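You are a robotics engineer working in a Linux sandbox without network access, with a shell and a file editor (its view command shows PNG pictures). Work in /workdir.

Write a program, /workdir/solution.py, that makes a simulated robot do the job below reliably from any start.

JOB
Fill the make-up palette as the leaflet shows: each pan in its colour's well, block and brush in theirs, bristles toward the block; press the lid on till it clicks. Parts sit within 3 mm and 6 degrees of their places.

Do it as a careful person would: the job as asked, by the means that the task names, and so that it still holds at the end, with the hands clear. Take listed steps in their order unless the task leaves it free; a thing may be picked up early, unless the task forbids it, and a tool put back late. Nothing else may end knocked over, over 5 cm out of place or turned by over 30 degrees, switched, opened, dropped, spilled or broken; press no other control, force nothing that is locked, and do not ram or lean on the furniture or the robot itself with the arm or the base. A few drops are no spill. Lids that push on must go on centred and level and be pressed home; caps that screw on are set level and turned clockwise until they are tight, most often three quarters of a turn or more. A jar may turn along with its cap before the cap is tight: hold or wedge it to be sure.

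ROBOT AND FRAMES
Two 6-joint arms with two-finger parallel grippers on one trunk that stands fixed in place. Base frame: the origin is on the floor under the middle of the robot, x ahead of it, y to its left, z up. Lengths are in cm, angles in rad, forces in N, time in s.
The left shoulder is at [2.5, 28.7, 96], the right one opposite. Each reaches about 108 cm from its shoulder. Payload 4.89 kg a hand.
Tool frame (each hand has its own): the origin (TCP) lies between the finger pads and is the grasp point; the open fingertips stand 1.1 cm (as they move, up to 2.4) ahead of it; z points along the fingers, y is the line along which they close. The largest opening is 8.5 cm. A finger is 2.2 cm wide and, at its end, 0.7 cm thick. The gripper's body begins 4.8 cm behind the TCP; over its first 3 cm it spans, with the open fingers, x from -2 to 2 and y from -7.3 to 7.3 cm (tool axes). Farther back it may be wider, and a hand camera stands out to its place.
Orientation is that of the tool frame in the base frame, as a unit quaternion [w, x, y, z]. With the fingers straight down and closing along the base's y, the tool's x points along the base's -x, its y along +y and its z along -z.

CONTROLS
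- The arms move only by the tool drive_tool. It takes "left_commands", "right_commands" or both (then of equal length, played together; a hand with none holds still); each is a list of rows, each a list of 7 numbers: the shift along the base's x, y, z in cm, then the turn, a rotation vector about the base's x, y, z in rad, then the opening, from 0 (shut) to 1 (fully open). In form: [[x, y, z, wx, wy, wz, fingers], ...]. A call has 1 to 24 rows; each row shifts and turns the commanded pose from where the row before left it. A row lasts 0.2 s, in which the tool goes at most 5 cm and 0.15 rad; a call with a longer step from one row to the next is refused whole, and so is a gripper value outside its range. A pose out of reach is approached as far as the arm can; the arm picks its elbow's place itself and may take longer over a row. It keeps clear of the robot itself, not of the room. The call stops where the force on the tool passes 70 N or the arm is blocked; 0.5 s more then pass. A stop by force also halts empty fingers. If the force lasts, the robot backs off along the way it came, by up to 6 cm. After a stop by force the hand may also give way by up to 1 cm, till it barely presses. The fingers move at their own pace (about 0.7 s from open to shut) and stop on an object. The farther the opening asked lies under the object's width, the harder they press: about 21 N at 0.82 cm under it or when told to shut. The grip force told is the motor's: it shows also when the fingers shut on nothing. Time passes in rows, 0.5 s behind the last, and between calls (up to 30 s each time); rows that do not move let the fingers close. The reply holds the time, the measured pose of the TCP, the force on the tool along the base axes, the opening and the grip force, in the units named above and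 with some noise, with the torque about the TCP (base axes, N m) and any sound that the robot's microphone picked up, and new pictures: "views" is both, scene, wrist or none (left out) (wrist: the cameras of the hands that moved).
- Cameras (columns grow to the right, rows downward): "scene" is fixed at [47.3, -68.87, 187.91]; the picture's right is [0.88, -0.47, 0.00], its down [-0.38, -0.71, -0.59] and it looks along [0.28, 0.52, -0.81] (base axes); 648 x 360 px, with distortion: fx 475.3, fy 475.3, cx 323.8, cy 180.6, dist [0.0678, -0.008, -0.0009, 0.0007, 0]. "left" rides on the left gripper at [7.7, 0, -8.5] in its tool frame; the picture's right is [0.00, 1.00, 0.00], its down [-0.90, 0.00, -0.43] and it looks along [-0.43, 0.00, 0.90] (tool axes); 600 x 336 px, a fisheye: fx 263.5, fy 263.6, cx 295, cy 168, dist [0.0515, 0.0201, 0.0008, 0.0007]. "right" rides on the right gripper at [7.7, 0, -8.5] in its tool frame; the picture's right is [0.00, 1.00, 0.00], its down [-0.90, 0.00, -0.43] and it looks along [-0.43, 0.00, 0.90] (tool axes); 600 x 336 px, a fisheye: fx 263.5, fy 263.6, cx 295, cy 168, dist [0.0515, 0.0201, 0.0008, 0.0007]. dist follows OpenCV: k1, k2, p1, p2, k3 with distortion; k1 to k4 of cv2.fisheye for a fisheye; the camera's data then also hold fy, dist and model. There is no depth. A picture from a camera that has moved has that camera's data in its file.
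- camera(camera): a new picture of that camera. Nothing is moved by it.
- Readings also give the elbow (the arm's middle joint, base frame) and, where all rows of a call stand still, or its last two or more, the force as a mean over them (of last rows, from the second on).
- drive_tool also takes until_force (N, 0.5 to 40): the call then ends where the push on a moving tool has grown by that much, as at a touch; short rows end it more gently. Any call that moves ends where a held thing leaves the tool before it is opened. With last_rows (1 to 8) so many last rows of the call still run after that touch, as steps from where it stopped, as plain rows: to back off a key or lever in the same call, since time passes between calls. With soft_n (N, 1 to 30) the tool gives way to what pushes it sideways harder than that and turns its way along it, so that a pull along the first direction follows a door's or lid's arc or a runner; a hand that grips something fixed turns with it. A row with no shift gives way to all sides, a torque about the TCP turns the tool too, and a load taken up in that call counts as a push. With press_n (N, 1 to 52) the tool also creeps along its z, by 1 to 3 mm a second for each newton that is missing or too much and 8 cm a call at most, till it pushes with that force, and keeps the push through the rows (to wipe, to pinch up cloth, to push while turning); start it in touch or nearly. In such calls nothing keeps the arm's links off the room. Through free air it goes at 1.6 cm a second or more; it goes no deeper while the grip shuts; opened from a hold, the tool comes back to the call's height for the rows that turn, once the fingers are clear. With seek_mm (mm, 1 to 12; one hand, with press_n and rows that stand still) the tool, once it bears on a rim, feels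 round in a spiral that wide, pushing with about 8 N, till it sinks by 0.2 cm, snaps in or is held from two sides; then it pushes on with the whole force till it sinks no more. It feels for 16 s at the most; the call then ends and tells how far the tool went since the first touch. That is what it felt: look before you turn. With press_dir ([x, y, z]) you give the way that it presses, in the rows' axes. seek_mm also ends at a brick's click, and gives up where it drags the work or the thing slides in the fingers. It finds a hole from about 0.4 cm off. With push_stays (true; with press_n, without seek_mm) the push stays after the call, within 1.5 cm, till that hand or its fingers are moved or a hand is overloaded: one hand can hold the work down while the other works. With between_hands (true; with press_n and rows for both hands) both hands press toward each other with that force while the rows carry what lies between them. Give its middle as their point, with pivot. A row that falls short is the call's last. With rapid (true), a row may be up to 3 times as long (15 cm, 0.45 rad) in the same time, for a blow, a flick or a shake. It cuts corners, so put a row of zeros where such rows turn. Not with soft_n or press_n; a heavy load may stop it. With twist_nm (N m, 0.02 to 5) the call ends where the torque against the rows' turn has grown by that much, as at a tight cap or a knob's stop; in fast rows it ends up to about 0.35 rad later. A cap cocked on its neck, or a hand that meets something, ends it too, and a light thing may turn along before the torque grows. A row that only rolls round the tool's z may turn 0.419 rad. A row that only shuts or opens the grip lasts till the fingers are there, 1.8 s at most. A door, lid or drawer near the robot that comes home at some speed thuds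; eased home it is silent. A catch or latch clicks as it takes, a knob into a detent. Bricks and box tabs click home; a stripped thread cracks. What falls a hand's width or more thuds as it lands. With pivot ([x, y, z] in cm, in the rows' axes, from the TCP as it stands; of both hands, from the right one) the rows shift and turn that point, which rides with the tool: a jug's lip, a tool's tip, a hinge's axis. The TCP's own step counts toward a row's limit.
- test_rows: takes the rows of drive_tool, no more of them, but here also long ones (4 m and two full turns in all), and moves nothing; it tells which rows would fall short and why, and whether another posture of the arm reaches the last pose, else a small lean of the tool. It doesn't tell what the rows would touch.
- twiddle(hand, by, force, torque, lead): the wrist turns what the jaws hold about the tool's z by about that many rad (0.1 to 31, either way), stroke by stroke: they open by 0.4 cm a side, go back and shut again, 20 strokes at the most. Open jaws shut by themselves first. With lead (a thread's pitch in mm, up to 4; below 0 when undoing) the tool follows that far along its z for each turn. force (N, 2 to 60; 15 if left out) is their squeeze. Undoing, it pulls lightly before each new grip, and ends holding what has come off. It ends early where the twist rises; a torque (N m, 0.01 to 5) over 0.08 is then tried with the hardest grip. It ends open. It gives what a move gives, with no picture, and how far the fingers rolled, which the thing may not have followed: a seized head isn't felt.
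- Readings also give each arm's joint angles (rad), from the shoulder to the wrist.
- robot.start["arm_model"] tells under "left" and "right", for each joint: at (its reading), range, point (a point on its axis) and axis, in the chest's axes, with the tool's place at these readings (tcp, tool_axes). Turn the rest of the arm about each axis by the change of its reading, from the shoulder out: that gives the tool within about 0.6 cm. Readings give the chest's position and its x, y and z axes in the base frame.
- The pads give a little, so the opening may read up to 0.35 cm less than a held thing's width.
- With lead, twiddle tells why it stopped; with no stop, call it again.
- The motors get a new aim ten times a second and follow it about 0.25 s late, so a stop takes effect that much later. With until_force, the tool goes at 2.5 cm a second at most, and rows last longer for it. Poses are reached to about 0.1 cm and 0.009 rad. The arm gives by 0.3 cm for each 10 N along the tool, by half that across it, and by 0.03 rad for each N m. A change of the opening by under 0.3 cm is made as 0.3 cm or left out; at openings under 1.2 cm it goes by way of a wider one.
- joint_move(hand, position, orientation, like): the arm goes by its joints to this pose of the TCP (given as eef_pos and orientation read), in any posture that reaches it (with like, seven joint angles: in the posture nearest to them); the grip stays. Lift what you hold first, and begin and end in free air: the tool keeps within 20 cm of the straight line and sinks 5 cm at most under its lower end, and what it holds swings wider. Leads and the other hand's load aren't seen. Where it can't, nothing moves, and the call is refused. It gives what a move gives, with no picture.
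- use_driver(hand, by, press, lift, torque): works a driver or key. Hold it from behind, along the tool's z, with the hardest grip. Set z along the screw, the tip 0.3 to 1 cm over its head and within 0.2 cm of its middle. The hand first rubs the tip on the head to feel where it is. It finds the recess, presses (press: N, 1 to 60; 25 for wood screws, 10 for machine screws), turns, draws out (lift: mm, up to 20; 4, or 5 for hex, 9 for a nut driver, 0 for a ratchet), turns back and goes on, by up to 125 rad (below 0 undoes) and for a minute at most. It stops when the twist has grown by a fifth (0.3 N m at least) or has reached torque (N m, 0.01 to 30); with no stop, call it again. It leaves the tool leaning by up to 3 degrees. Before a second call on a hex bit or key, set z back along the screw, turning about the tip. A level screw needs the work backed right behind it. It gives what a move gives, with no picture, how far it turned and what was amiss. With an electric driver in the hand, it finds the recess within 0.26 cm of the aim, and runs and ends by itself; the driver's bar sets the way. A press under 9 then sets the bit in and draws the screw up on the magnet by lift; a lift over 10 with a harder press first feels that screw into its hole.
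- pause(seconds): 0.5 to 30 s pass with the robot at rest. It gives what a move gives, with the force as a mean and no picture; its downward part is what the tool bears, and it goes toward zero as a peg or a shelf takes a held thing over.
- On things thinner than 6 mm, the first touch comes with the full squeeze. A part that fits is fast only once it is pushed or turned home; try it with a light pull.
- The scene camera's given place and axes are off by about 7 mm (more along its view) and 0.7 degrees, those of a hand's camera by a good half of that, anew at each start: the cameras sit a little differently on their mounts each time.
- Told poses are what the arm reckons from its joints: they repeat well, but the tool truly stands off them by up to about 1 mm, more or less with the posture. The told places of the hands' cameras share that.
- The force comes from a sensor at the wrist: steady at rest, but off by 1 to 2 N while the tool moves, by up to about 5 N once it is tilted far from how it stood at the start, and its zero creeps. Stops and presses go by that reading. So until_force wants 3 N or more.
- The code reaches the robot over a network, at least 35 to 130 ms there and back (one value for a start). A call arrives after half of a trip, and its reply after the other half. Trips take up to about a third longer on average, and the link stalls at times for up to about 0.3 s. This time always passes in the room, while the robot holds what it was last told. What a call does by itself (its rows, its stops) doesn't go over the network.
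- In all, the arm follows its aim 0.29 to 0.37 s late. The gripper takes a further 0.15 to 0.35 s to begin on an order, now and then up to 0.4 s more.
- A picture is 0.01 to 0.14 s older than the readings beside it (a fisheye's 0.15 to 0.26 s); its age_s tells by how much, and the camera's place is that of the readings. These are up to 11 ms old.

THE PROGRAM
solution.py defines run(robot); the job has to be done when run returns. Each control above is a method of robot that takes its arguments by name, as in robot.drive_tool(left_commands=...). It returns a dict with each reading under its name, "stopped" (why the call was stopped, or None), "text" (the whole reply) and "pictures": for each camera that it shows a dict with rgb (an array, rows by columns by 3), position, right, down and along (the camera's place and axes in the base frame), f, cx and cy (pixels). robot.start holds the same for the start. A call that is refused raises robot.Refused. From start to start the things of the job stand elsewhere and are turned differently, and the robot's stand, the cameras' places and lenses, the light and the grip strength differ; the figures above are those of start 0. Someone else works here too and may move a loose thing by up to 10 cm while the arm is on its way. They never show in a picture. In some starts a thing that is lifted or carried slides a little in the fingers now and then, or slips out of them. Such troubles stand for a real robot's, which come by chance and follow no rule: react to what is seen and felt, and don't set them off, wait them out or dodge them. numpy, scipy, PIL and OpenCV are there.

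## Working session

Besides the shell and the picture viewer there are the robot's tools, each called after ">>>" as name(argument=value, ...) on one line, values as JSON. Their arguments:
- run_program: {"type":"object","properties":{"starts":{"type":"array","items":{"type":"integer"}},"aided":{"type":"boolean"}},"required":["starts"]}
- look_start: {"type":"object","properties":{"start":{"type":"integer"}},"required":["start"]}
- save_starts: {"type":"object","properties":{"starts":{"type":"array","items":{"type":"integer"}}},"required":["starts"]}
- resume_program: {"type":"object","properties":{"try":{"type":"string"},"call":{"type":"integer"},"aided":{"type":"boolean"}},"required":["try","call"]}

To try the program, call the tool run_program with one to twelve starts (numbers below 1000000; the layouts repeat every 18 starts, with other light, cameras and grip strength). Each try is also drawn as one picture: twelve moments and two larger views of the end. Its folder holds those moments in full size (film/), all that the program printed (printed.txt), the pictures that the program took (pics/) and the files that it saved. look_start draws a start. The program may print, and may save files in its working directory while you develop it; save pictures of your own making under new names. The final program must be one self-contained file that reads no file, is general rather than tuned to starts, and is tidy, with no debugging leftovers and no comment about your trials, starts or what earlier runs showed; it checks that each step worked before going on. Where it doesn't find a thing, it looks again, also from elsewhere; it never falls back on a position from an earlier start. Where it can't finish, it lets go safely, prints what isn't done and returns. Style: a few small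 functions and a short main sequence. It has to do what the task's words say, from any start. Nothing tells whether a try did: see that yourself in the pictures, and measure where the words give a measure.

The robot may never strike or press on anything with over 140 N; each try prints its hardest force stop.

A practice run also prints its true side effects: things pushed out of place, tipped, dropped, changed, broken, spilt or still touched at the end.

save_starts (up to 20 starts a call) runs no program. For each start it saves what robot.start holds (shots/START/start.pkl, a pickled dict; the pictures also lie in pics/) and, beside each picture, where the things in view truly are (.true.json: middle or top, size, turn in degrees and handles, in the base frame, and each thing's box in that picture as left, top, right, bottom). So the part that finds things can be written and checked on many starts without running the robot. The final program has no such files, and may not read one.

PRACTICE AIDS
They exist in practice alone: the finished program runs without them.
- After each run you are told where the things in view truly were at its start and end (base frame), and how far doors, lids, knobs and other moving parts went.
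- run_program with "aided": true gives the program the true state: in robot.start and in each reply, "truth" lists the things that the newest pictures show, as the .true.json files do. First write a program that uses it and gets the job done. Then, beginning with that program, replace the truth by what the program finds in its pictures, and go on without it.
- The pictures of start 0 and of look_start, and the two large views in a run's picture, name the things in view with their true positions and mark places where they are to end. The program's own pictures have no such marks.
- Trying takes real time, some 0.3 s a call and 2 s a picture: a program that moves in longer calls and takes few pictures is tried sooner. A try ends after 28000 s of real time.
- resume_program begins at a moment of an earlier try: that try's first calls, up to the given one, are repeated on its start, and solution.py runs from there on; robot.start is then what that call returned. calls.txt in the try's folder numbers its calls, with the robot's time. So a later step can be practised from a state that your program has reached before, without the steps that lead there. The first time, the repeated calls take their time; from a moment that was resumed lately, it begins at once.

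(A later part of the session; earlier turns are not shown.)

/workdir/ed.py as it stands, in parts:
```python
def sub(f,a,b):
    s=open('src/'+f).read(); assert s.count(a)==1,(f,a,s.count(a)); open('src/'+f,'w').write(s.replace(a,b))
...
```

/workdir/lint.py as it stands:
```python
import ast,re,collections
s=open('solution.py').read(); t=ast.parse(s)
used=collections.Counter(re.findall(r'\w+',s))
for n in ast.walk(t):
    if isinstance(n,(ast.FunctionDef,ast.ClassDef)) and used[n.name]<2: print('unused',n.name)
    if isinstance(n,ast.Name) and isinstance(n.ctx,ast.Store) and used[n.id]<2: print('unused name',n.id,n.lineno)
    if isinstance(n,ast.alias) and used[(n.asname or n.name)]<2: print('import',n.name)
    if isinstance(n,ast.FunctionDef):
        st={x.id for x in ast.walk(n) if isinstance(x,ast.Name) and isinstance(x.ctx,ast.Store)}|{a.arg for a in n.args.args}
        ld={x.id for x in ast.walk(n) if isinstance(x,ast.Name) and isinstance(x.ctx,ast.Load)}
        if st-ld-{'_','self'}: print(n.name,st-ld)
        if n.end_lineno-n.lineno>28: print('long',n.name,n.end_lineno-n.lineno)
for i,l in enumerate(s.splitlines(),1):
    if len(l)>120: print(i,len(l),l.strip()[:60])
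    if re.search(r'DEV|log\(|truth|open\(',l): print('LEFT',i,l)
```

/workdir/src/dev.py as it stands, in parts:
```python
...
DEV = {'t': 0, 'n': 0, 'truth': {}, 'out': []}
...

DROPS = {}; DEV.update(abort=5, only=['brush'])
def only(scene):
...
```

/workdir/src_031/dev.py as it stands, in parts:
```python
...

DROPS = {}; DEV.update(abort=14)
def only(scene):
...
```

>>> run_program(starts=[2,20,38,56,74,128], aided=true)

```text
start 2: the program ran to its end; ended at 161 s after 47 calls; force stops 0; side effects: none; picture: runs/034_start2/film.png
truly, at the start (base frame, cm): palette case middle [88.0, 10.4, 75.0], turned 89.0 degrees; white pan middle [86.0, -18.5, 75.0], turned 9.0 degrees; beige pan middle [80.8, 46.8, 74.6], turned -88.0 degrees; brown pan middle [81.5, -18.7, 75.0], turned -88.0 degrees; black pan middle [86.9, 39.8, 75.0], turned -103.0 degrees; yellow pan middle [75.3, 39.8, 75.0], turned -87.0 degrees; orange pan middle [76.7, -24.1, 74.6], turned -91.0 degrees; red pan middle [88.7, 26.4, 74.6], turned 24.0 degrees; pink pan middle [81.1, -9.2, 75.0], turned -100.0 degrees; green pan middle [99.8, -14.2, 74.6], turned -121.0 degrees; teal pan middle [77.3, 34.4, 75.0], turned -57.0 degrees; blue pan middle [70.7, 46.2, 74.6], turned 53.0 degrees; purple pan middle [75.3, -9.2, 75.0], turned -91.0 degrees; blending block middle [100.4, 37.7, 74.8], turned 101.0 degrees; lip brush middle [92.4, -8.8, 75.0], turned -40.0 degrees; palette lid middle [69.5, 13.8, 75.9], turned -87.0 degrees
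truly, at the end (base frame, cm): palette case middle [88.0, 10.4, 75.0], turned 89.0 degrees; white pan middle [86.0, -18.5, 75.0], turned 9.0 degrees; beige pan middle [80.8, 46.8, 74.6], turned -88.0 degrees; brown pan middle [81.5, -18.7, 75.0], turned -88.0 degrees; black pan middle [86.9, 39.8, 75.0], turned -103.0 degrees; yellow pan middle [75.3, 39.8, 75.0], turned -87.0 degrees; orange pan middle [76.7, -24.1, 74.6], turned -91.0 degrees; red pan middle [88.7, 26.4, 74.6], turned 24.0 degrees; pink pan middle [81.1, -9.2, 75.0], turned -100.0 degrees; green pan middle [99.8, -14.2, 74.6], turned -121.0 degrees; teal pan middle [77.3, 34.4, 75.0], turned -57.0 degrees; blue pan middle [70.7, 46.2, 74.6], turned 53.0 degrees; purple pan middle [75.3, -9.2, 75.0], turned -91.0 degrees; blending block middle [100.4, 37.7, 74.8], turned 101.0 degrees; lip brush middle [90.5, 18.9, 75.8], turned 89.0 degrees; palette lid middle [69.5, 13.8, 75.9], turned -87.0 degrees
Not in place: black, brown, beige, white, pink, red, orange, yellow, purple, blue, teal, green, block, lid

start 20: the program ran to its end; ended at 167 s after 49 calls; force stops 0; side effects: none; picture: runs/034_start20/film.png
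truly, at the start (base frame, cm): palette case middle [88.0, 10.4, 75.0], turned 89.0 degrees; white pan middle [86.0, -18.5, 75.0], turned 9.0 degrees; beige pan middle [80.8, 46.8, 74.6], turned -88.0 degrees; brown pan middle [81.5, -18.7, 75.0], turned -88.0 degrees; black pan middle [86.9, 39.8, 75.0], turned -103.0 degrees; yellow pan middle [75.3, 39.8, 75.0], turned -87.0 degrees; orange pan middle [76.7, -24.1, 74.6], turned -91.0 degrees; red pan middle [88.7, 26.4, 74.6], turned 24.0 degrees; pink pan middle [81.1, -9.2, 75.0], turned -100.0 degrees; green pan middle [99.8, -14.2, 74.6], turned -121.0 degrees; teal pan middle [77.3, 34.4, 75.0], turned -57.0 degrees; blue pan middle [70.7, 46.2, 74.6], turned 53.0 degrees; purple pan middle [75.3, -9.2, 75.0], turned -91.0 degrees; blending block middle [100.4, 37.7, 74.8], turned 101.0 degrees; lip brush middle [92.4, -8.8, 75.0], turned -40.0 degrees; palette lid middle [69.5, 13.8, 75.9], turned -87.0 degrees
truly, at the end (base frame, cm): palette case middle [88.0, 10.4, 75.0], turned 89.0 degrees; white pan middle [86.0, -18.5, 75.0], turned 9.0 degrees; beige pan middle [80.8, 46.8, 74.6], turned -88.0 degrees; brown pan middle [81.5, -18.7, 75.0], turned -88.0 degrees; black pan middle [86.9, 39.8, 75.0], turned -103.0 degrees; yellow pan middle [75.3, 39.8, 75.0], turned -87.0 degrees; orange pan middle [76.7, -24.1, 74.6], turned -91.0 degrees; red pan middle [88.7, 26.4, 74.6], turned 24.0 degrees; pink pan middle [81.1, -9.2, 75.0], turned -100.0 degrees; green pan middle [99.8, -14.2, 74.6], turned -121.0 degrees; teal pan middle [77.3, 34.4, 75.0], turned -57.0 degrees; blue pan middle [70.7, 46.2, 74.6], turned 53.0 degrees; purple pan middle [75.3, -9.2, 75.0], turned -91.0 degrees; blending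 block middle [100.4, 37.7, 74.8], turned 101.0 degrees; lip brush middle [90.6, 18.9, 75.8], turned 89.0 degrees; palette lid middle [69.5, 13.8, 75.9], turned -87.0 degrees
Not in place: black, brown, beige, white, pink, red, orange, yellow, purple, blue, teal, green, block, lid

start 38: the program ran to its end; ended at 167 s after 49 calls; force stops 0; side effects: none; picture: runs/034_start38/film.png
truly, at the start (base frame, cm): palette case middle [88.0, 10.4, 75.0], turned 89.0 degrees; white pan middle [86.0, -18.5, 75.0], turned 9.0 degrees; beige pan middle [80.8, 46.8, 74.6], turned -88.0 degrees; brown pan middle [81.5, -18.7, 75.0], turned -88.0 degrees; black pan middle [86.9, 39.8, 75.0], turned -103.0 degrees; yellow pan middle [75.3, 39.8, 75.0], turned -87.0 degrees; orange pan middle [76.7, -24.1, 74.6], turned -91.0 degrees; red pan middle [88.7, 26.4, 74.6], turned 24.0 degrees; pink pan middle [81.1, -9.2, 75.0], turned -100.0 degrees; green pan middle [99.8, -14.2, 74.6], turned -121.0 degrees; teal pan middle [77.3, 34.4, 75.0], turned -57.0 degrees; blue pan middle [70.7, 46.2, 74.6], turned 53.0 degrees; purple pan middle [75.3, -9.2, 75.0], turned -91.0 degrees; blending block middle [100.4, 37.7, 74.8], turned 101.0 degrees; lip brush middle [92.4, -8.8, 75.0], turned -40.0 degrees; palette lid middle [69.5, 13.8, 75.9], turned -87.0 degrees
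truly, at the end (base frame, cm): palette case middle [88.0, 10.3, 75.0], turned 89.0 degrees; white pan middle [86.0, -18.5, 75.0], turned 9.0 degrees; beige pan middle [80.8, 46.8, 74.6], turned -88.0 degrees; brown pan middle [81.5, -18.7, 75.0], turned -88.0 degrees; black pan middle [86.9, 39.8, 75.0], turned -103.0 degrees; yellow pan middle [75.3, 39.8, 75.0], turned -87.0 degrees; orange pan middle [76.7, -24.1, 74.6], turned -91.0 degrees; red pan middle [88.7, 26.4, 74.6], turned 24.0 degrees; pink pan middle [81.1, -9.2, 75.0], turned -100.0 degrees; green pan middle [99.8, -14.2, 74.6], turned -121.0 degrees; teal pan middle [77.3, 34.4, 75.0], turned -57.0 degrees; blue pan middle [70.7, 46.2, 74.6], turned 53.0 degrees; purple pan middle [75.3, -9.2, 75.0], turned -91.0 degrees; blending block middle [100.4, 37.7, 74.8], turned 101.0 degrees; lip brush middle [90.4, 18.9, 75.8], turned 88.0 degrees; palette lid middle [66.1, 8.5, 75.9], turned -88.0 degrees
Not in place: black, brown, beige, white, pink, red, orange, yellow, purple, blue, teal, green, block, lid

start 56: the program ran to its end; ended at 164 s after 50 calls; force stops 0; side effects: none; picture: runs/034_start56/film.png
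truly, at the start (base frame, cm): palette case middle [88.0, 10.4, 75.0], turned 89.0 degrees; white pan middle [86.0, -18.5, 75.0], turned 9.0 degrees; beige pan middle [80.8, 46.8, 74.6], turned -88.0 degrees; brown pan middle [81.5, -18.7, 75.0], turned -88.0 degrees; black pan middle [86.9, 39.8, 75.0], turned -103.0 degrees; yellow pan middle [75.3, 39.8, 75.0], turned -87.0 degrees; orange pan middle [76.7, -24.1, 74.6], turned -91.0 degrees; red pan middle [88.7, 26.4, 74.6], turned 24.0 degrees; pink pan middle [81.1, -9.2, 75.0], turned -100.0 degrees; green pan middle [99.8, -14.2, 74.6], turned -121.0 degrees; teal pan middle [77.3, 34.4, 75.0], turned -57.0 degrees; blue pan middle [70.7, 46.2, 74.6], turned 53.0 degrees; purple pan middle [75.3, -9.2, 75.0], turned -91.0 degrees; blending block middle [100.4, 37.7, 74.8], turned 101.0 degrees; lip brush middle [92.4, -8.8, 75.0], turned -40.0 degrees; palette lid middle [69.5, 13.8, 75.9], turned -87.0 degrees
truly, at the end (base frame, cm): palette case middle [88.0, 10.4, 75.0], turned 89.0 degrees; white pan middle [86.0, -18.5, 75.0], turned 9.0 degrees; beige pan middle [80.8, 46.8, 74.6], turned -88.0 degrees; brown pan middle [81.5, -18.7, 75.0], turned -88.0 degrees; black pan middle [86.9, 39.8, 75.0], turned -103.0 degrees; yellow pan middle [75.3, 39.8, 75.0], turned -87.0 degrees; orange pan middle [76.7, -24.1, 74.6], turned -91.0 degrees; red pan middle [88.7, 26.4, 74.6], turned 24.0 degrees; pink pan middle [81.1, -9.2, 75.0], turned -100.0 degrees; green pan middle [99.8, -14.2, 74.6], turned -121.0 degrees; teal pan middle [77.3, 34.4, 75.0], turned -57.0 degrees; blue pan middle [70.7, 46.2, 74.6], turned 53.0 degrees; purple pan middle [75.3, -9.2, 75.0], turned -91.0 degrees; blending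 block middle [100.4, 37.7, 74.8], turned 101.0 degrees; lip brush middle [90.6, 18.9, 75.8], turned 89.0 degrees; palette lid middle [69.5, 13.8, 75.9], turned -87.0 degrees
Not in place: black, brown, beige, white, pink, red, orange, yellow, purple, blue, teal, green, block, lid

start 74: the program ran to its end; ended at 165 s after 49 calls; force stops 0; side effects: none; picture: runs/034_start74/film.png
truly, at the start (base frame, cm): palette case middle [88.0, 10.4, 75.0], turned 89.0 degrees; white pan middle [86.0, -18.5, 75.0], turned 9.0 degrees; beige pan middle [80.8, 46.8, 74.6], turned -88.0 degrees; brown pan middle [81.5, -18.7, 75.0], turned -88.0 degrees; black pan middle [86.9, 39.8, 75.0], turned -103.0 degrees; yellow pan middle [75.3, 39.8, 75.0], turned -87.0 degrees; orange pan middle [76.7, -24.1, 74.6], turned -91.0 degrees; red pan middle [88.7, 26.4, 74.6], turned 24.0 degrees; pink pan middle [81.1, -9.2, 75.0], turned -100.0 degrees; green pan middle [99.8, -14.2, 74.6], turned -121.0 degrees; teal pan middle [77.3, 34.4, 75.0], turned -57.0 degrees; blue pan middle [70.7, 46.2, 74.6], turned 53.0 degrees; purple pan middle [75.3, -9.2, 75.0], turned -91.0 degrees; blending block middle [100.4, 37.7, 74.8], turned 101.0 degrees; lip brush middle [92.4, -8.8, 75.0], turned -40.0 degrees; palette lid middle [69.5, 13.8, 75.9], turned -87.0 degrees
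truly, at the end (base frame, cm): palette case middle [88.0, 10.4, 75.0], turned 89.0 degrees; white pan middle [86.0, -18.5, 75.0], turned 9.0 degrees; beige pan middle [80.8, 46.8, 74.6], turned -88.0 degrees; brown pan middle [81.5, -18.7, 75.0], turned -88.0 degrees; black pan middle [86.9, 39.8, 75.0], turned -103.0 degrees; yellow pan middle [75.3, 39.8, 75.0], turned -87.0 degrees; orange pan middle [76.7, -24.1, 74.6], turned -91.0 degrees; red pan middle [88.7, 26.4, 74.6], turned 24.0 degrees; pink pan middle [81.1, -9.2, 75.0], turned -100.0 degrees; green pan middle [99.8, -14.2, 74.6], turned -121.0 degrees; teal pan middle [77.3, 34.4, 75.0], turned -57.0 degrees; blue pan middle [70.7, 46.2, 74.6], turned 53.0 degrees; purple pan middle [75.3, -9.2, 75.0], turned -91.0 degrees; blending block middle [100.4, 37.7, 74.8], turned 101.0 degrees; lip brush middle [90.5, 18.9, 75.8], turned 89.0 degrees; palette lid middle [69.5, 13.8, 75.9], turned -87.0 degrees
Not in place: black, brown, beige, white, pink, red, orange, yellow, purple, blue, teal, green, block, lid

start 128: the program ran to its end; ended at 158 s after 47 calls; force stops 0; side effects: none; picture: runs/034_start128/film.png
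truly, at the start (base frame, cm): palette case middle [88.0, 10.4, 75.0], turned 89.0 degrees; white pan middle [86.0, -18.5, 75.0], turned 9.0 degrees; beige pan middle [80.8, 46.8, 74.6], turned -88.0 degrees; brown pan middle [81.5, -18.7, 75.0], turned -88.0 degrees; black pan middle [86.9, 39.8, 75.0], turned -103.0 degrees; yellow pan middle [75.3, 39.8, 75.0], turned -87.0 degrees; orange pan middle [76.7, -24.1, 74.6], turned -91.0 degrees; red pan middle [88.7, 26.4, 74.6], turned 24.0 degrees; pink pan middle [81.1, -9.2, 75.0], turned -100.0 degrees; green pan middle [99.8, -14.2, 74.6], turned -121.0 degrees; teal pan middle [77.3, 34.4, 75.0], turned -57.0 degrees; blue pan middle [70.7, 46.2, 74.6], turned 53.0 degrees; purple pan middle [75.3, -9.2, 75.0], turned -91.0 degrees; blending block middle [100.4, 37.7, 74.8], turned 101.0 degrees; lip brush middle [92.4, -8.8, 75.0], turned -40.0 degrees; palette lid middle [69.5, 13.8, 75.9], turned -87.0 degrees
truly, at the end (base frame, cm): palette case middle [88.0, 10.4, 75.0], turned 89.0 degrees; white pan middle [86.0, -18.5, 75.0], turned 9.0 degrees; beige pan middle [80.8, 46.8, 74.6], turned -88.0 degrees; brown pan middle [81.5, -18.7, 75.0], turned -88.0 degrees; black pan middle [86.9, 39.8, 75.0], turned -103.0 degrees; yellow pan middle [75.3, 39.8, 75.0], turned -87.0 degrees; orange pan middle [76.7, -24.1, 74.6], turned -91.0 degrees; red pan middle [88.7, 26.4, 74.6], turned 24.0 degrees; pink pan middle [81.1, -9.2, 75.0], turned -100.0 degrees; green pan middle [99.8, -14.2, 74.6], turned -121.0 degrees; teal pan middle [77.3, 34.4, 75.0], turned -57.0 degrees; blue pan middle [70.7, 46.2, 74.6], turned 53.0 degrees; purple pan middle [75.3, -9.2, 75.0], turned -91.0 degrees; blending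 block middle [100.4, 37.7, 74.8], turned 101.0 degrees; lip brush middle [90.4, 18.9, 75.8], turned 89.0 degrees; palette lid middle [69.5, 13.8, 75.9], turned -87.0 degrees
Not in place: black, brown, beige, white, pink, red, orange, yellow, purple, blue, teal, green, block, lid
```

```bash
cd /workdir; python3 - <<'E'
from ed import *
sub('dev.py',"DROPS = {}; DEV.update(abort=5, only=['brush'])","DROPS = {}; DEV.update(abort=14)")
E
rm -rf src_035; cp -r src src_035; python3 mk.py final; python3 lint.py | grep -v np.log; grep -n "DEV\|log(\|open(\|pickle\|truth\|# dev" solution.py | grep -v "np.log"; awk 'length>120' solution.py | wc -l; cp solution.py final_035.py
```

```text
1583 lines
unused run
0
```

>>> run_program(starts=[140,141,142,143,144,145,146,147,148,149,150,151])

```text
start 140: the program ran to its end; ended at 658 s after 222 calls; force stops 0; side effects: none; picture: runs/035_start140/film.png
truly, at the start (base frame, cm): palette case middle [92.5, 11.3, 75.0], turned -90.0 degrees; white pan middle [90.0, -22.4, 74.6], turned -161.0 degrees; beige pan middle [86.1, 39.8, 75.0], turned -90.0 degrees; brown pan middle [81.5, -15.0, 75.0], turned -123.0 degrees; black pan middle [91.9, 39.8, 75.0], turned -103.0 degrees; yellow pan middle [86.5, 49.1, 74.6], turned 158.0 degrees; orange pan middle [91.9, -15.8, 75.0], turned -94.0 degrees; red pan middle [91.7, 31.1, 75.0], turned 111.0 degrees; pink pan middle [86.1, -9.2, 75.0], turned -100.0 degrees; green pan middle [91.9, -9.2, 75.0], turned -79.0 degrees; teal pan middle [85.9, 30.5, 75.0], turned -4.0 degrees; blue pan middle [79.1, 35.5, 75.0], turned -137.0 degrees; purple pan middle [80.3, -9.2, 75.0], turned -91.0 degrees; blending block middle [96.8, 36.5, 75.1],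 turned -84.0 degrees; lip brush middle [96.8, -12.3, 75.0], turned -6.0 degrees; palette lid middle [72.7, 12.6, 75.9], turned -94.0 degrees
truly, at the end (base frame, cm): palette case middle [92.6, 11.5, 75.0], turned -90.0 degrees; white pan middle [97.1, 20.8, 75.4], turned 0.0 degrees; beige pan middle [97.0, 16.4, 75.4], turned -91.0 degrees; brown pan middle [97.0, 12.0, 75.4], turned -90.0 degrees; black pan middle [97.0, 7.7, 75.4], turned -91.0 degrees; yellow pan middle [92.7, 20.9, 75.4], turned 179.0 degrees; orange pan middle [92.6, 16.4, 75.4], turned 0.0 degrees; red pan middle [92.6, 12.0, 75.4], turned 180.0 degrees; pink pan middle [92.6, 7.7, 75.4], turned -90.0 degrees; green pan middle [88.3, 20.9, 75.4], turned -90.0 degrees; teal pan middle [88.3, 16.5, 75.4], turned -91.0 degrees; blue pan middle [88.3, 12.1, 75.4], turned 0.0 degrees; purple pan middle [88.2, 7.7, 75.4], turned -90.0 degrees; blending block middle [96.3, 2.8, 75.5], turned -90.0 degrees; lip brush middle [90.3, 2.9, 75.8], turned -90.0 degrees; palette lid middle [92.6, 11.5, 76.7], turned -90.0 degrees
Once more: the fingers did not get round the white.
The palette is filled and shut.

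start 141: the program ran to its end; ended at 674 s after 232 calls; force stops 0; side effects: none; picture: runs/035_start141/film.png
truly, at the start (base frame, cm): palette case middle [87.9, 20.7, 75.0], turned -87.0 degrees; white pan middle [75.9, -3.6, 75.0], turned 172.0 degrees; beige pan middle [77.4, 48.1, 75.0], turned -36.0 degrees; brown pan middle [80.3, -14.8, 74.6], turned 93.0 degrees; black pan middle [86.9, 49.8, 75.0], turned -103.0 degrees; yellow pan middle [71.8, 56.8, 74.6], turned -24.0 degrees; orange pan middle [86.1, -12.5, 74.6], turned 77.0 degrees; red pan middle [90.0, 44.2, 75.0], turned -30.0 degrees; pink pan middle [81.1, 0.8, 75.0], turned -100.0 degrees; green pan middle [99.6, -3.5, 74.6], turned -49.0 degrees; teal pan middle [84.7, 56.1, 74.6], turned -179.0 degrees; blue pan middle [75.3, 43.2, 75.0], turned -78.0 degrees; purple pan middle [75.3, 0.8, 75.0], turned -91.0 degrees; blending block middle [102.7, 47.8, 74.8], turned 178.0 degrees; lip brush middle [87.0, -1.5, 75.0], turned 157.0 degrees; palette lid middle [68.4, 23.1, 75.9], turned -86.0 degrees
truly, at the end (base frame, cm): palette case middle [87.8, 21.2, 75.0], turned -87.0 degrees; white pan middle [91.6, 30.9, 75.4], turned -87.0 degrees; beige pan middle [91.9, 26.5, 75.4], turned -87.0 degrees; brown pan middle [92.1, 22.1, 75.4], turned 93.0 degrees; black pan middle [92.4, 17.7, 75.4], turned -87.0 degrees; yellow pan middle [87.3, 30.6, 75.4], turned -87.0 degrees; orange pan middle [87.5, 26.2, 75.4], turned -87.0 degrees; red pan middle [87.8, 21.8, 75.4], turned 3.0 degrees; pink pan middle [88.1, 17.4, 75.4], turned -87.0 degrees; green pan middle [82.9, 30.4, 75.4], turned 3.0 degrees; teal pan middle [83.2, 26.0, 75.4], turned 93.0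 degrees; blue pan middle [83.4, 21.5, 75.4], turned -87.0 degrees; purple pan middle [83.7, 17.2, 75.4], turned -87.0 degrees; blending block middle [92.1, 12.9, 75.5], turned -177.0 degrees; lip brush middle [86.0, 12.5, 75.8], turned -86.0 degrees; palette lid middle [87.8, 21.2, 76.7], turned -86.0 degrees
Once more: the fingers did not get round the yellow.
The palette is filled and shut.

start 142: the program ran to its end; ended at 507 s after 186 calls; force stops 0; side effects: none; picture: runs/035_start142/film.png
truly, at the start (base frame, cm): palette case middle [89.5, 18.2, 75.0], turned -84.0 degrees; white pan middle [80.1, -9.1, 75.0], turned -59.0 degrees; beige pan middle [81.1, 44.8, 75.0], turned -90.0 degrees; brown pan middle [74.4, -18.0, 74.6], turned 87.0 degrees; black pan middle [86.9, 44.8, 75.0], turned -103.0 degrees; yellow pan middle [76.9, 54.3, 74.6], turned 39.0 degrees; orange pan middle [74.6, -12.3, 75.0], turned 47.0 degrees; red pan middle [86.0, 35.6, 75.0], turned -160.0 degrees; pink pan middle [81.1, -4.2, 75.0], turned -100.0 degrees; green pan middle [86.9, -4.2, 75.0], turned -79.0 degrees; teal pan middle [80.5, 35.8, 75.0], turned -70.0 degrees; blue pan middle [74.8, 36.6, 75.0], turned -145.0 degrees; purple pan middle [75.3, -4.2, 75.0], turned -91.0 degrees; blending block middle [91.8, 41.5, 75.1], turned -84.0 degrees; lip brush middle [91.8, -7.3, 75.0], turned -6.0 degrees; palette lid middle [70.4, 17.3, 75.9], turned -91.0 degrees
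truly, at the end (base frame, cm): palette case middle [89.7, 18.4, 75.0], turned -85.0 degrees; white pan middle [93.2, 28.2, 75.4], turned 5.0 degrees; beige pan middle [93.6, 23.8, 75.4], turned -85.0 degrees; brown pan middle [94.0, 19.4, 75.4], turned -175.0 degrees; black pan middle [94.4, 15.1, 75.4], turned -85.0 degrees; yellow pan middle [88.8, 27.7, 75.4], turned 5.0 degrees; orange pan middle [89.2, 23.4, 75.4], turned -175.0 degrees; red pan middle [89.6, 19.0, 75.4], turned -84.0 degrees; pink pan middle [90.0, 14.7, 75.4], turned -84.0 degrees; green pan middle [84.4, 27.3, 75.4], turned -85.0 degrees; teal pan middle [84.8, 22.9, 75.4], turned 5.0 degrees; blue pan middle [85.2, 18.6, 75.4], turned 96.0 degrees; purple pan middle [85.7, 14.2, 75.4], turned -85.0 degrees; blending block middle [94.3, 10.3, 75.5], turned -85.0 degrees; lip brush middle [88.1, 9.6, 75.8], turned -84.0 degrees; palette lid middle [89.7, 18.4, 76.7], turned -85.0 degrees
The palette is filled and shut.

start 143: the program ran to its end; ended at 533 s after 203 calls; force stops 0; side effects: none; picture: runs/035_start143/film.png
truly, at the start (base frame, cm): palette case middle [92.8, 10.2, 75.0], turned -86.0 degrees; white pan middle [80.3, -15.8, 75.0], turned -77.0 degrees; beige pan middle [85.1, 39.7, 75.0], turned -92.0 degrees; brown pan middle [87.3, -14.3, 75.0], turned 95.0 degrees; black pan middle [90.9, 39.5, 75.0], turned -105.0 degrees; yellow pan middle [79.3, 40.0, 75.0], turned -89.0 degrees; orange pan middle [85.9, -25.5, 74.6], turned 52.0 degrees; red pan middle [90.6, 32.9, 75.0], turned -84.0 degrees; pink pan middle [86.1, -9.2, 75.0], turned -100.0 degrees; green pan middle [92.8, -12.5, 75.0], turned 112.0 degrees; teal pan middle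 [85.9, 32.8, 75.0], turned 100.0 degrees; blue pan middle [79.0, 33.4, 75.0], turned -81.0 degrees; purple pan middle [80.3, -9.2, 75.0], turned -91.0 degrees; blending block middle [96.5, 31.9, 75.1], turned 85.0 degrees; lip brush middle [96.8, -12.3, 75.0], turned -6.0 degrees; palette lid middle [73.5, 11.6, 75.9], turned -90.0 degrees
truly, at the end (base frame, cm): palette case middle [93.0, 10.7, 75.0], turned -87.0 degrees; white pan middle [96.8, 20.3, 75.4], turned -86.0 degrees; beige pan middle [97.1, 15.9, 75.4], turned -86.0 degrees; brown pan middle [97.3, 11.5, 75.4], turned 94.0 degrees; black pan middle [97.6, 7.2, 75.4], turned -87.0 degrees; yellow pan middle [92.4, 20.0, 75.4], turned -87.0 degrees; orange pan middle [92.7, 15.7, 75.4], turned 94.0 degrees; red pan middle [93.0, 11.3, 75.4], turned -87.0 degrees; pink pan middle [93.2, 6.9, 75.4], turned -87.0 degrees; green pan middle [88.1, 19.8, 75.4], turned -177.0 degrees; teal pan middle [88.3, 15.4, 75.4], turned 93.0 degrees; blue pan middle [88.6, 11.0, 75.4], turned -87.0 degrees; purple pan middle [88.8, 6.7, 75.4], turned -86.0 degrees; blending block middle [97.3, 2.3, 75.5], turned 93.0 degrees; lip brush middle [91.4, 2.0, 75.8], turned -86.0 degrees; palette lid middle [93.0, 10.7, 76.7], turned -87.0 degrees
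The palette is filled and shut.

start 144: the program ran to its end; ended at 595 s after 218 calls; force stops 0; side effects: none; picture: runs/035_start144/film.png
truly, at the start (base frame, cm): palette case middle [94.5, 7.4, 75.0], turned -91.0 degrees; white pan middle [84.6, -30.4, 74.6], turned 144.0 degrees; beige pan middle [81.2, 44.2, 74.6], turned -21.0 degrees; brown pan middle [79.4, -29.9, 74.6], turned -173.0 degrees; black pan middle [91.9, 34.8, 75.0], turned -103.0 degrees; yellow pan middle [79.0, 36.5, 75.0], turned 167.0 degrees; orange pan middle [89.9, -30.3, 74.6], turned -83.0 degrees; red pan middle [90.2, 28.7, 75.0], turned -170.0 degrees; pink pan middle [86.1, -14.2, 75.0], turned -100.0 degrees; green pan middle [91.0, -14.9, 75.0], turned 160.0 degrees; teal pan middle [85.0, 28.1, 75.0], turned 99.0 degrees; blue pan middle [75.7, 41.9, 74.6], turned 95.0 degrees; purple pan middle [80.3, -14.2, 75.0], turned -91.0 degrees; blending block middle [97.2, 27.1, 75.1], turned -35.0 degrees; lip brush middle [96.8, -17.3, 75.0], turned -6.0 degrees; palette lid middle [73.9, 7.7, 75.9], turned -93.0 degrees
truly, at the end (base frame, cm): palette case middle [94.8, 7.6, 75.0], turned -93.0 degrees; white pan middle [99.6, 16.7, 75.4], turned -93.0 degrees; beige pan middle [99.4, 12.4, 75.4], turned -3.0 degrees; brown pan middle [99.2, 8.0, 75.4], turned -93.0 degrees; black pan middle [99.0, 3.6, 75.4], turned -93.0 degrees; yellow pan middle [95.2, 16.9, 75.4], turned 177.0 degrees; orange pan middle [95.0, 12.5, 75.4], turned -3.0 degrees; red pan middle [94.8, 8.2, 75.4], turned 177.0 degrees; pink pan middle [94.6, 3.8, 75.4], turned -93.0 degrees; green pan middle [90.8, 17.2, 75.4], turned 177.0 degrees; teal pan middle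 [90.7, 12.8, 75.4], turned 87.0 degrees; blue pan middle [90.4, 8.4, 75.4], turned -3.0 degrees; purple pan middle [90.3, 4.0, 75.4], turned -93.0 degrees; blending block middle [98.2, -1.2, 75.5], turned -3.0 degrees; lip brush middle [92.0, -0.9, 75.8], turned -92.0 degrees; palette lid middle [94.8, 7.6, 76.7], turned -93.0 degrees
The palette is filled and shut.

start 145: the program ran to its end; ended at 661 s after 237 calls; force stops 0; side effects: none; picture: runs/035_start145/film.png
truly, at the start (base frame, cm): palette case middle [86.7, 0.9, 75.0], turned -89.0 degrees; white pan middle [75.3, -25.8, 75.0], turned -77.0 degrees; beige pan middle [80.5, 39.3, 74.6], turned -44.0 degrees; brown pan middle [84.2, -33.0, 74.6], turned 25.0 degrees; black pan middle [86.9, 29.8, 75.0], turned -103.0 degrees; yellow pan middle [77.1, 28.8, 75.0], turned 93.0 degrees; orange pan middle [82.5, -26.1, 75.0], turned 159.0 degrees; red pan middle [87.8, 21.0, 75.0], turned 12.0 degrees; pink pan middle [81.1, -19.2, 75.0], turned -100.0 degrees; green pan middle [101.6, -23.3, 74.6], turned 88.0 degrees; teal pan middle [81.1, 23.2, 75.0], turned -89.0 degrees; blue pan middle [75.3, 23.2, 75.0], turned -78.0 degrees; purple pan middle [75.3, -19.2, 75.0], turned -91.0 degrees; blending block middle [91.8, 26.5, 75.1], turned -84.0 degrees; lip brush middle [91.8, -22.3, 75.0], turned -6.0 degrees; palette lid middle [68.5, 3.2, 75.9], turned -95.0 degrees
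truly, at the end (base frame, cm): palette case middle [89.6, -0.7, 75.0], turned -89.0 degrees; white pan middle [93.8, 8.7, 75.4], turned 1.0 degrees; beige pan middle [93.9, 4.4, 75.4], turned -89.0 degrees; brown pan middle [94.0, -0.1, 75.4], turned 91.0 degrees; black pan middle [94.1, -4.4, 75.4], turned -89.0 degrees; yellow pan middle [89.5, 8.7, 75.4], turned 91.0 degrees; orange pan middle [89.6, 4.2, 75.4], turned -179.0 degrees; red pan middle [89.7, -0.1, 75.4], turned 91.0 degrees; pink pan middle [89.7, -4.5, 75.4], turned -89.0 degrees; green pan middle [85.1, 8.6, 75.4], turned 91.0 degrees; teal pan middle [85.2, 4.2, 75.4], turned -89.0 degrees; blue pan middle [85.3, -0.2, 75.4], turned -89.0 degrees; purple pan middle [85.3, -4.6, 75.4], turned -89.0 degrees; blending block middle [93.6, -9.3, 75.5], turned -89.0 degrees; lip brush middle [87.6, -9.3, 75.8], turned -89.0 degrees; palette lid middle [89.6, -0.7, 76.7], turned -89.0 degrees
Once more: the left camera could not be tuned.
Once more: the right hand was stopped: stopped in row 4 (right hand): the held thing left the tool; the commanded pose is now the measured one.
The palette is filled and shut.

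start 146: the program ran to its end; ended at 556 s after 201 calls; force stops 0; side effects: none; picture: runs/035_start146/film.png
truly, at the start (base frame, cm): palette case middle [88.0, 10.4, 75.0], turned 89.0 degrees; white pan middle [86.0, -18.5, 75.0], turned 9.0 degrees; beige pan middle [80.8, 46.9, 74.6], turned -88.0 degrees; brown pan middle [81.5, -18.7, 75.0], turned -88.0 degrees; black pan middle [86.9, 39.8, 75.0], turned -103.0 degrees; yellow pan middle [75.3, 39.8, 75.0], turned -87.0 degrees; orange pan middle [76.8, -24.1, 74.6], turned -91.0 degrees; red pan middle [88.7, 26.5, 74.6], turned 24.0 degrees; pink pan middle [81.1, -9.2, 75.0], turned -100.0 degrees; green pan middle [99.8, -14.2, 74.6], turned -121.0 degrees; teal pan middle [77.3, 34.4, 75.0], turned -57.0 degrees; blue pan middle [70.7, 46.2, 74.6], turned 53.0 degrees; purple pan middle [75.3, -9.2, 75.0], turned -91.0 degrees; blending block middle [100.4, 37.8, 74.8], turned 101.0 degrees; lip brush middle [92.4, -8.8, 75.0], turned -40.0 degrees; palette lid middle [69.5, 13.8, 75.9], turned -87.0 degrees
truly, at the end (base frame, cm): palette case middle [88.0, 11.2, 75.0], turned 90.0 degrees; white pan middle [83.7, 1.7, 75.4], turned -180.0 degrees; beige pan middle [83.7, 6.1, 75.4], turned -180.0 degrees; brown pan middle [83.7, 10.6, 75.4], turned -90.0 degrees; black pan middle [83.7, 14.9, 75.4], turned -90.0 degrees; yellow pan middle [88.0, 1.7, 75.4], turned -90.0 degrees; orange pan middle [88.0, 6.1, 75.4], turned -90.0 degrees; red pan middle [88.0, 10.5, 75.4], turned 90.0 degrees; pink pan middle [88.0, 14.9, 75.4], turned -90.0 degrees; green pan middle [92.4, 1.8, 75.4], turned 180.0 degrees; teal pan middle [92.5, 6.1, 75.4], turned -90.0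 degrees; blue pan middle [92.4, 10.5, 75.4], turned 90.0 degrees; purple pan middle [92.4, 14.9, 75.4], turned -90.0 degrees; blending block middle [84.2, 19.8, 75.5], turned 90.0 degrees; lip brush middle [90.3, 19.8, 75.8], turned 90.0 degrees; palette lid middle [88.0, 11.2, 76.7], turned -90.0 degrees
The palette is filled and shut.

start 147: the program ran to its end; ended at 743 s after 254 calls; force stops 0; side effects: none; picture: runs/035_start147/film.png
truly, at the start (base frame, cm): palette case middle [88.6, 13.0, 75.0], turned -93.0 degrees; white pan middle [74.7, -14.0, 75.0], turned -77.0 degrees; beige pan middle [81.7, 49.1, 74.6], turned -172.0 degrees; brown pan middle [84.8, -23.4, 74.6], turned 154.0 degrees; black pan middle [84.8, 39.4, 75.0], turned -136.0 degrees; yellow pan middle [73.6, 41.5, 75.0], turned 19.0 degrees; orange pan middle [78.9, -25.8, 74.6], turned 45.0 degrees; red pan middle [86.9, 33.2, 75.0], turned -81.0 degrees; pink pan middle [81.1, -9.2, 75.0], turned -100.0 degrees; green pan middle [96.8, -3.7, 74.6], turned -150.0 degrees; teal pan middle [81.1, 33.2, 75.0], turned -89.0 degrees; blue pan middle [75.3, 33.2, 75.0], turned -78.0 degrees; purple pan middle [75.3, -9.2, 75.0], turned -91.0 degrees; blending block middle [92.3, 31.1, 75.1], turned 90.0 degrees; lip brush middle [97.5, -12.1, 74.6], turned 175.0 degrees; palette lid middle [68.4, 13.5, 75.9], turned -83.0 degrees
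truly, at the end (base frame, cm): palette case middle [88.8, 13.6, 75.0], turned -93.0 degrees; white pan middle [93.7, 22.8, 75.4], turned -93.0 degrees; beige pan middle [93.4, 18.4, 75.4], turned 177.0 degrees; brown pan middle [93.2, 14.0, 75.4], turned -93.0 degrees; black pan middle [93.0, 9.6, 75.4], turned 177.0 degrees; yellow pan middle [89.3, 23.0, 75.4], turned -3.0 degrees; orange pan middle [89.1, 18.6, 75.4], turned 87.0 degrees; red pan middle [88.8, 14.2, 75.4], turned -93.0 degrees; pink pan middle [88.6, 9.9, 75.4], turned -93.0 degrees; green pan middle [84.9, 23.3, 75.4], turned -93.0 degrees; teal pan middle [84.7, 18.9, 75.4], turned -93.0 degrees; blue pan middle [84.5, 14.4, 75.4], turned -93.0 degrees; purple pan middle [84.2, 10.0, 75.4], turned -93.0 degrees; blending block middle [92.1, 4.9, 75.5], turned 87.0 degrees; lip brush middle [86.0, 5.2, 75.8], turned -93.0 degrees; palette lid middle [88.8, 13.6, 76.7], turned -93.0 degrees
Once more: the left hand was stopped: stopped in row 12 (left hand): the held thing left the tool; the commanded pose is now the measured one.
Once more: the right hand was stopped: stopped in row 14 (right hand): the held thing left the tool; the commanded pose is now the measured one.
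The palette is filled and shut.

start 148: the program ran to its end; ended at 633 s after 220 calls; force stops 0; side effects: none; picture: runs/035_start148/film.png
truly, at the start (base frame, cm): palette case middle [87.6, 22.3, 75.0], turned -88.0 degrees; white pan middle [86.8, -10.7, 75.0], turned 13.0 degrees; beige pan middle [81.1, 49.8, 75.0], turned -90.0 degrees; brown pan middle [77.4, -11.6, 75.6], turned 176.0 degrees; black pan middle [84.4, 56.8, 74.6], turned -49.0 degrees; yellow pan middle [73.8, 50.9, 75.0], turned 49.0 degrees; orange pan middle [88.7, -0.2, 75.0], turned -113.0 degrees; red pan middle [89.8, 41.1, 75.0], turned -88.0 degrees; pink pan middle [80.2, -4.9, 75.0], turned -10.0 degrees; green pan middle [101.9, -4.3, 74.6], turned -73.0 degrees; teal pan middle [81.1, 43.2, 75.0], turned -89.0 degrees; blue pan middle [75.0, 41.0, 75.0], turned -81.0 degrees; purple pan middle [80.2, -10.6, 75.0], turned -2.0 degrees; blending block middle [92.7, 47.4, 75.1], turned -175.0 degrees; lip brush middle [83.3, 5.8, 75.0], turned 84.0 degrees; palette lid middle [67.8, 24.6, 75.9], turned -90.0 degrees
truly, at the end (base frame, cm): palette case middle [87.9, 22.6, 75.0], turned -89.0 degrees; white pan middle [92.0, 32.0, 75.4], turned 2.0 degrees; beige pan middle [92.2, 27.6, 75.4], turned -89.0 degrees; brown pan middle [92.3, 23.2, 75.4], turned -179.0 degrees; black pan middle [92.4, 18.8, 75.4], turned 2.0 degrees; yellow pan middle [87.7, 31.9, 75.4], turned -89.0 degrees; orange pan middle [87.8, 27.5, 75.4], turned -89.0 degrees; red pan middle [87.9, 23.1, 75.4], turned -179.0 degrees; pink pan middle [88.0, 18.7, 75.4], turned 1.0 degrees; green pan middle [83.3, 31.8, 75.4], turned 1.0 degrees; teal pan middle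 [83.4, 27.4, 75.4], turned -88.0 degrees; blue pan middle [83.5, 23.0, 75.4], turned -179.0 degrees; purple pan middle [83.6, 18.7, 75.4], turned 1.0 degrees; blending block middle [92.0, 14.1, 75.5], turned -178.0 degrees; lip brush middle [85.8, 13.9, 75.8], turned -88.0 degrees; palette lid middle [87.9, 22.6, 76.7], turned -89.0 degrees
The palette is filled and shut.

start 149: the program ran to its end; ended at 519 s after 198 calls; force stops 0; side effects: none; picture: runs/035_start149/film.png
truly, at the start (base frame, cm): palette case middle [93.2, 14.0, 75.0], turned -86.0 degrees; white pan middle [85.5, -15.3, 75.0], turned -71.0 degrees; beige pan middle [86.3, 41.6, 75.0], turned 32.0 degrees; brown pan middle [80.5, -25.7, 74.6], turned 165.0 degrees; black pan middle [91.2, 39.9, 75.0], turned -103.0 degrees; yellow pan middle [76.3, 48.9, 74.6], turned -178.0 degrees; orange pan middle [80.3, -16.7, 75.0], turned -160.0 degrees; red pan middle [91.2, 33.3, 75.0], turned -81.0 degrees; pink pan middle [86.1, -9.2, 75.0], turned -100.0 degrees; green pan middle [91.9, -9.2, 75.0], turned -79.0 degrees; teal pan middle [86.1, 32.7, 75.0], turned -30.0 degrees; blue pan middle [79.6, 33.3, 75.0], turned -78.0 degrees; purple pan middle [80.3, -9.2, 75.0], turned -91.0 degrees; blending block middle [106.9, 37.1, 74.8], turned 167.0 degrees; lip brush middle [98.0, -8.7, 75.0], turned -163.0 degrees; palette lid middle [73.8, 12.9, 75.9], turned -94.0 degrees
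truly, at the end (base frame, cm): palette case middle [93.6, 14.9, 75.0], turned -87.0 degrees; white pan middle [97.5, 24.5, 75.4], turned 3.0 degrees; beige pan middle [97.7, 20.1, 75.4], turned 93.0 degrees; brown pan middle [97.9, 15.7, 75.4], turned -177.0 degrees; black pan middle [98.2, 11.3, 75.4], turned -87.0 degrees; yellow pan middle [93.1, 24.2, 75.4], turned -177.0 degrees; orange pan middle [93.3, 19.8, 75.4], turned -177.0 degrees; red pan middle [93.5, 15.4, 75.4], turned -87.0 degrees; pink pan middle [93.8, 11.0, 75.4], turned -87.0 degrees; green pan middle [88.7, 24.0, 75.4], turned -87.0 degrees; teal pan middle [88.9, 19.6, 75.4], turned 3.0 degrees; blue pan middle [89.2, 15.2, 75.4], turned -87.0 degrees; purple pan middle [89.4, 10.8, 75.4], turned -87.0 degrees; blending block middle [97.8, 6.5, 75.5], turned -177.0 degrees; lip brush middle [91.8, 6.2, 75.8], turned -87.0 degrees; palette lid middle [93.6, 14.9, 76.7], turned -87.0 degrees
The palette is filled and shut.

start 150: the program ran to its end; ended at 663 s after 221 calls; force stops 0; side effects: none; picture: runs/035_start150/film.png
truly, at the start (base frame, cm): palette case middle [86.8, 5.8, 75.0], turned -91.0 degrees; white pan middle [75.3, -20.8, 75.0], turned -77.0 degrees; beige pan middle [74.0, 34.0, 75.0], turned -38.0 degrees; brown pan middle [78.0, -27.4, 74.6], turned -106.0 degrees; black pan middle [86.9, 34.8, 75.0], turned -103.0 degrees; yellow pan middle [71.6, 41.9, 74.6], turned 33.0 degrees; orange pan middle [82.7, -21.9, 75.0], turned 124.0 degrees; red pan middle [86.9, 28.2, 75.0], turned -81.0 degrees; pink pan middle [81.1, -14.2, 75.0], turned -100.0 degrees; green pan middle [97.1, -13.3, 74.6], turned 88.0 degrees; teal pan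 middle [81.1, 28.2, 75.0], turned -89.0 degrees; blue pan middle [75.3, 28.2, 75.0], turned -78.0 degrees; purple pan middle [75.3, -14.2, 75.0], turned -91.0 degrees; blending block middle [98.9, 33.0, 74.8], turned 63.0 degrees; lip brush middle [104.6, -19.1, 74.6], turned -172.0 degrees; palette lid middle [69.3, 9.4, 75.9], turned -88.0 degrees
truly, at the end (base frame, cm): palette case middle [86.6, 6.7, 75.0], turned -93.0 degrees; white pan middle [91.4, 15.9, 75.4], turned -93.0 degrees; beige pan middle [91.2, 11.5, 75.4], turned 177.0 degrees; brown pan middle [91.0, 7.1, 75.4], turned -3.0 degrees; black pan middle [90.8, 2.7, 75.4], turned -93.0 degrees; yellow pan middle [87.0, 16.1, 75.4], turned 87.0 degrees; orange pan middle [86.8, 11.7, 75.4], turned 87.0 degrees; red pan middle [86.7, 7.3, 75.4], turned -93.0 degrees; pink pan middle [86.5, 2.9, 75.4], turned -92.0 degrees; green pan middle [82.7, 16.3, 75.4], turned 88.0 degrees; teal pan middle [82.5, 11.8, 75.4], turned -92.0 degrees; blue pan middle [82.3, 7.4, 75.4], turned -93.0 degrees; purple pan middle [82.1, 3.0, 75.4], turned -93.0 degrees; blending block middle [90.0, -2.1, 75.5], turned 88.0 degrees; lip brush middle [84.1, -1.8, 75.8], turned -92.0 degrees; palette lid middle [86.6, 6.7, 76.7], turned -93.0 degrees
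Once more: the blue is not where it was.
The palette is filled and shut.

start 151: the program ran to its end; ended at 538 s after 197 calls; force stops 0; side effects: none; picture: runs/035_start151/film.png
truly, at the start (base frame, cm): palette case middle [88.4, 14.6, 75.0], turned -90.0 degrees; white pan middle [83.7, -20.2, 74.6], turned -47.0 degrees; beige pan middle [80.4, 52.3, 74.6], turned -169.0 degrees; brown pan middle [80.0, -11.7, 75.0], turned -74.0 degrees; black pan middle [85.1, 44.4, 75.0], turned -1.0 degrees; yellow pan middle [75.3, 44.8, 75.0], turned -87.0 degrees; orange pan middle [85.8, -11.5, 75.0], turned -92.0 degrees; red pan middle [86.9, 38.2, 75.0], turned -81.0 degrees; pink pan middle [79.8, -5.1, 75.0], turned -98.0 degrees; green pan middle [85.6, -4.9, 75.0], turned -77.0 degrees; teal pan middle [81.1, 38.2, 75.0], turned -89.0 degrees; blue pan middle [73.5, 37.6, 75.0], turned -83.0 degrees; purple pan middle [74.0, -5.3, 75.0], turned -89.0 degrees; blending block middle [91.8, 41.5, 75.1], turned -84.0 degrees; lip brush middle [90.6, -7.9, 75.0], turned -4.0 degrees; palette lid middle [69.9, 18.8, 75.9], turned -92.0 degrees
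truly, at the end (base frame, cm): palette case middle [88.5, 15.9, 75.0], turned -91.0 degrees; white pan middle [93.0, 25.2, 75.4], turned -1.0 degrees; beige pan middle [93.0, 20.8, 75.4], turned 89.0 degrees; brown pan middle [92.9, 16.4, 75.4], turned -91.0 degrees; black pan middle [92.9, 12.1, 75.4], turned -1.0 degrees; yellow pan middle [88.7, 25.3, 75.4], turned -91.0 degrees; orange pan middle [88.6, 20.9, 75.4], turned -91.0 degrees; red pan middle [88.6, 16.5, 75.4], turned -91.0 degrees; pink pan middle [88.5, 12.1, 75.4], turned -91.0 degrees; green pan middle [84.3, 25.3, 75.4], turned -91.0 degrees; teal pan middle [84.2, 21.0, 75.4], turned -91.0 degrees; blue pan middle [84.2, 16.5, 75.4], turned -91.0 degrees; purple pan middle [84.1, 12.2, 75.4], turned -91.0 degrees; blending block middle [92.2, 7.3, 75.5], turned -91.0 degrees; lip brush middle [86.2, 7.4, 75.8], turned -90.0 degrees; palette lid middle [88.5, 15.9, 76.7], turned -90.0 degrees
The palette is filled and shut.
```

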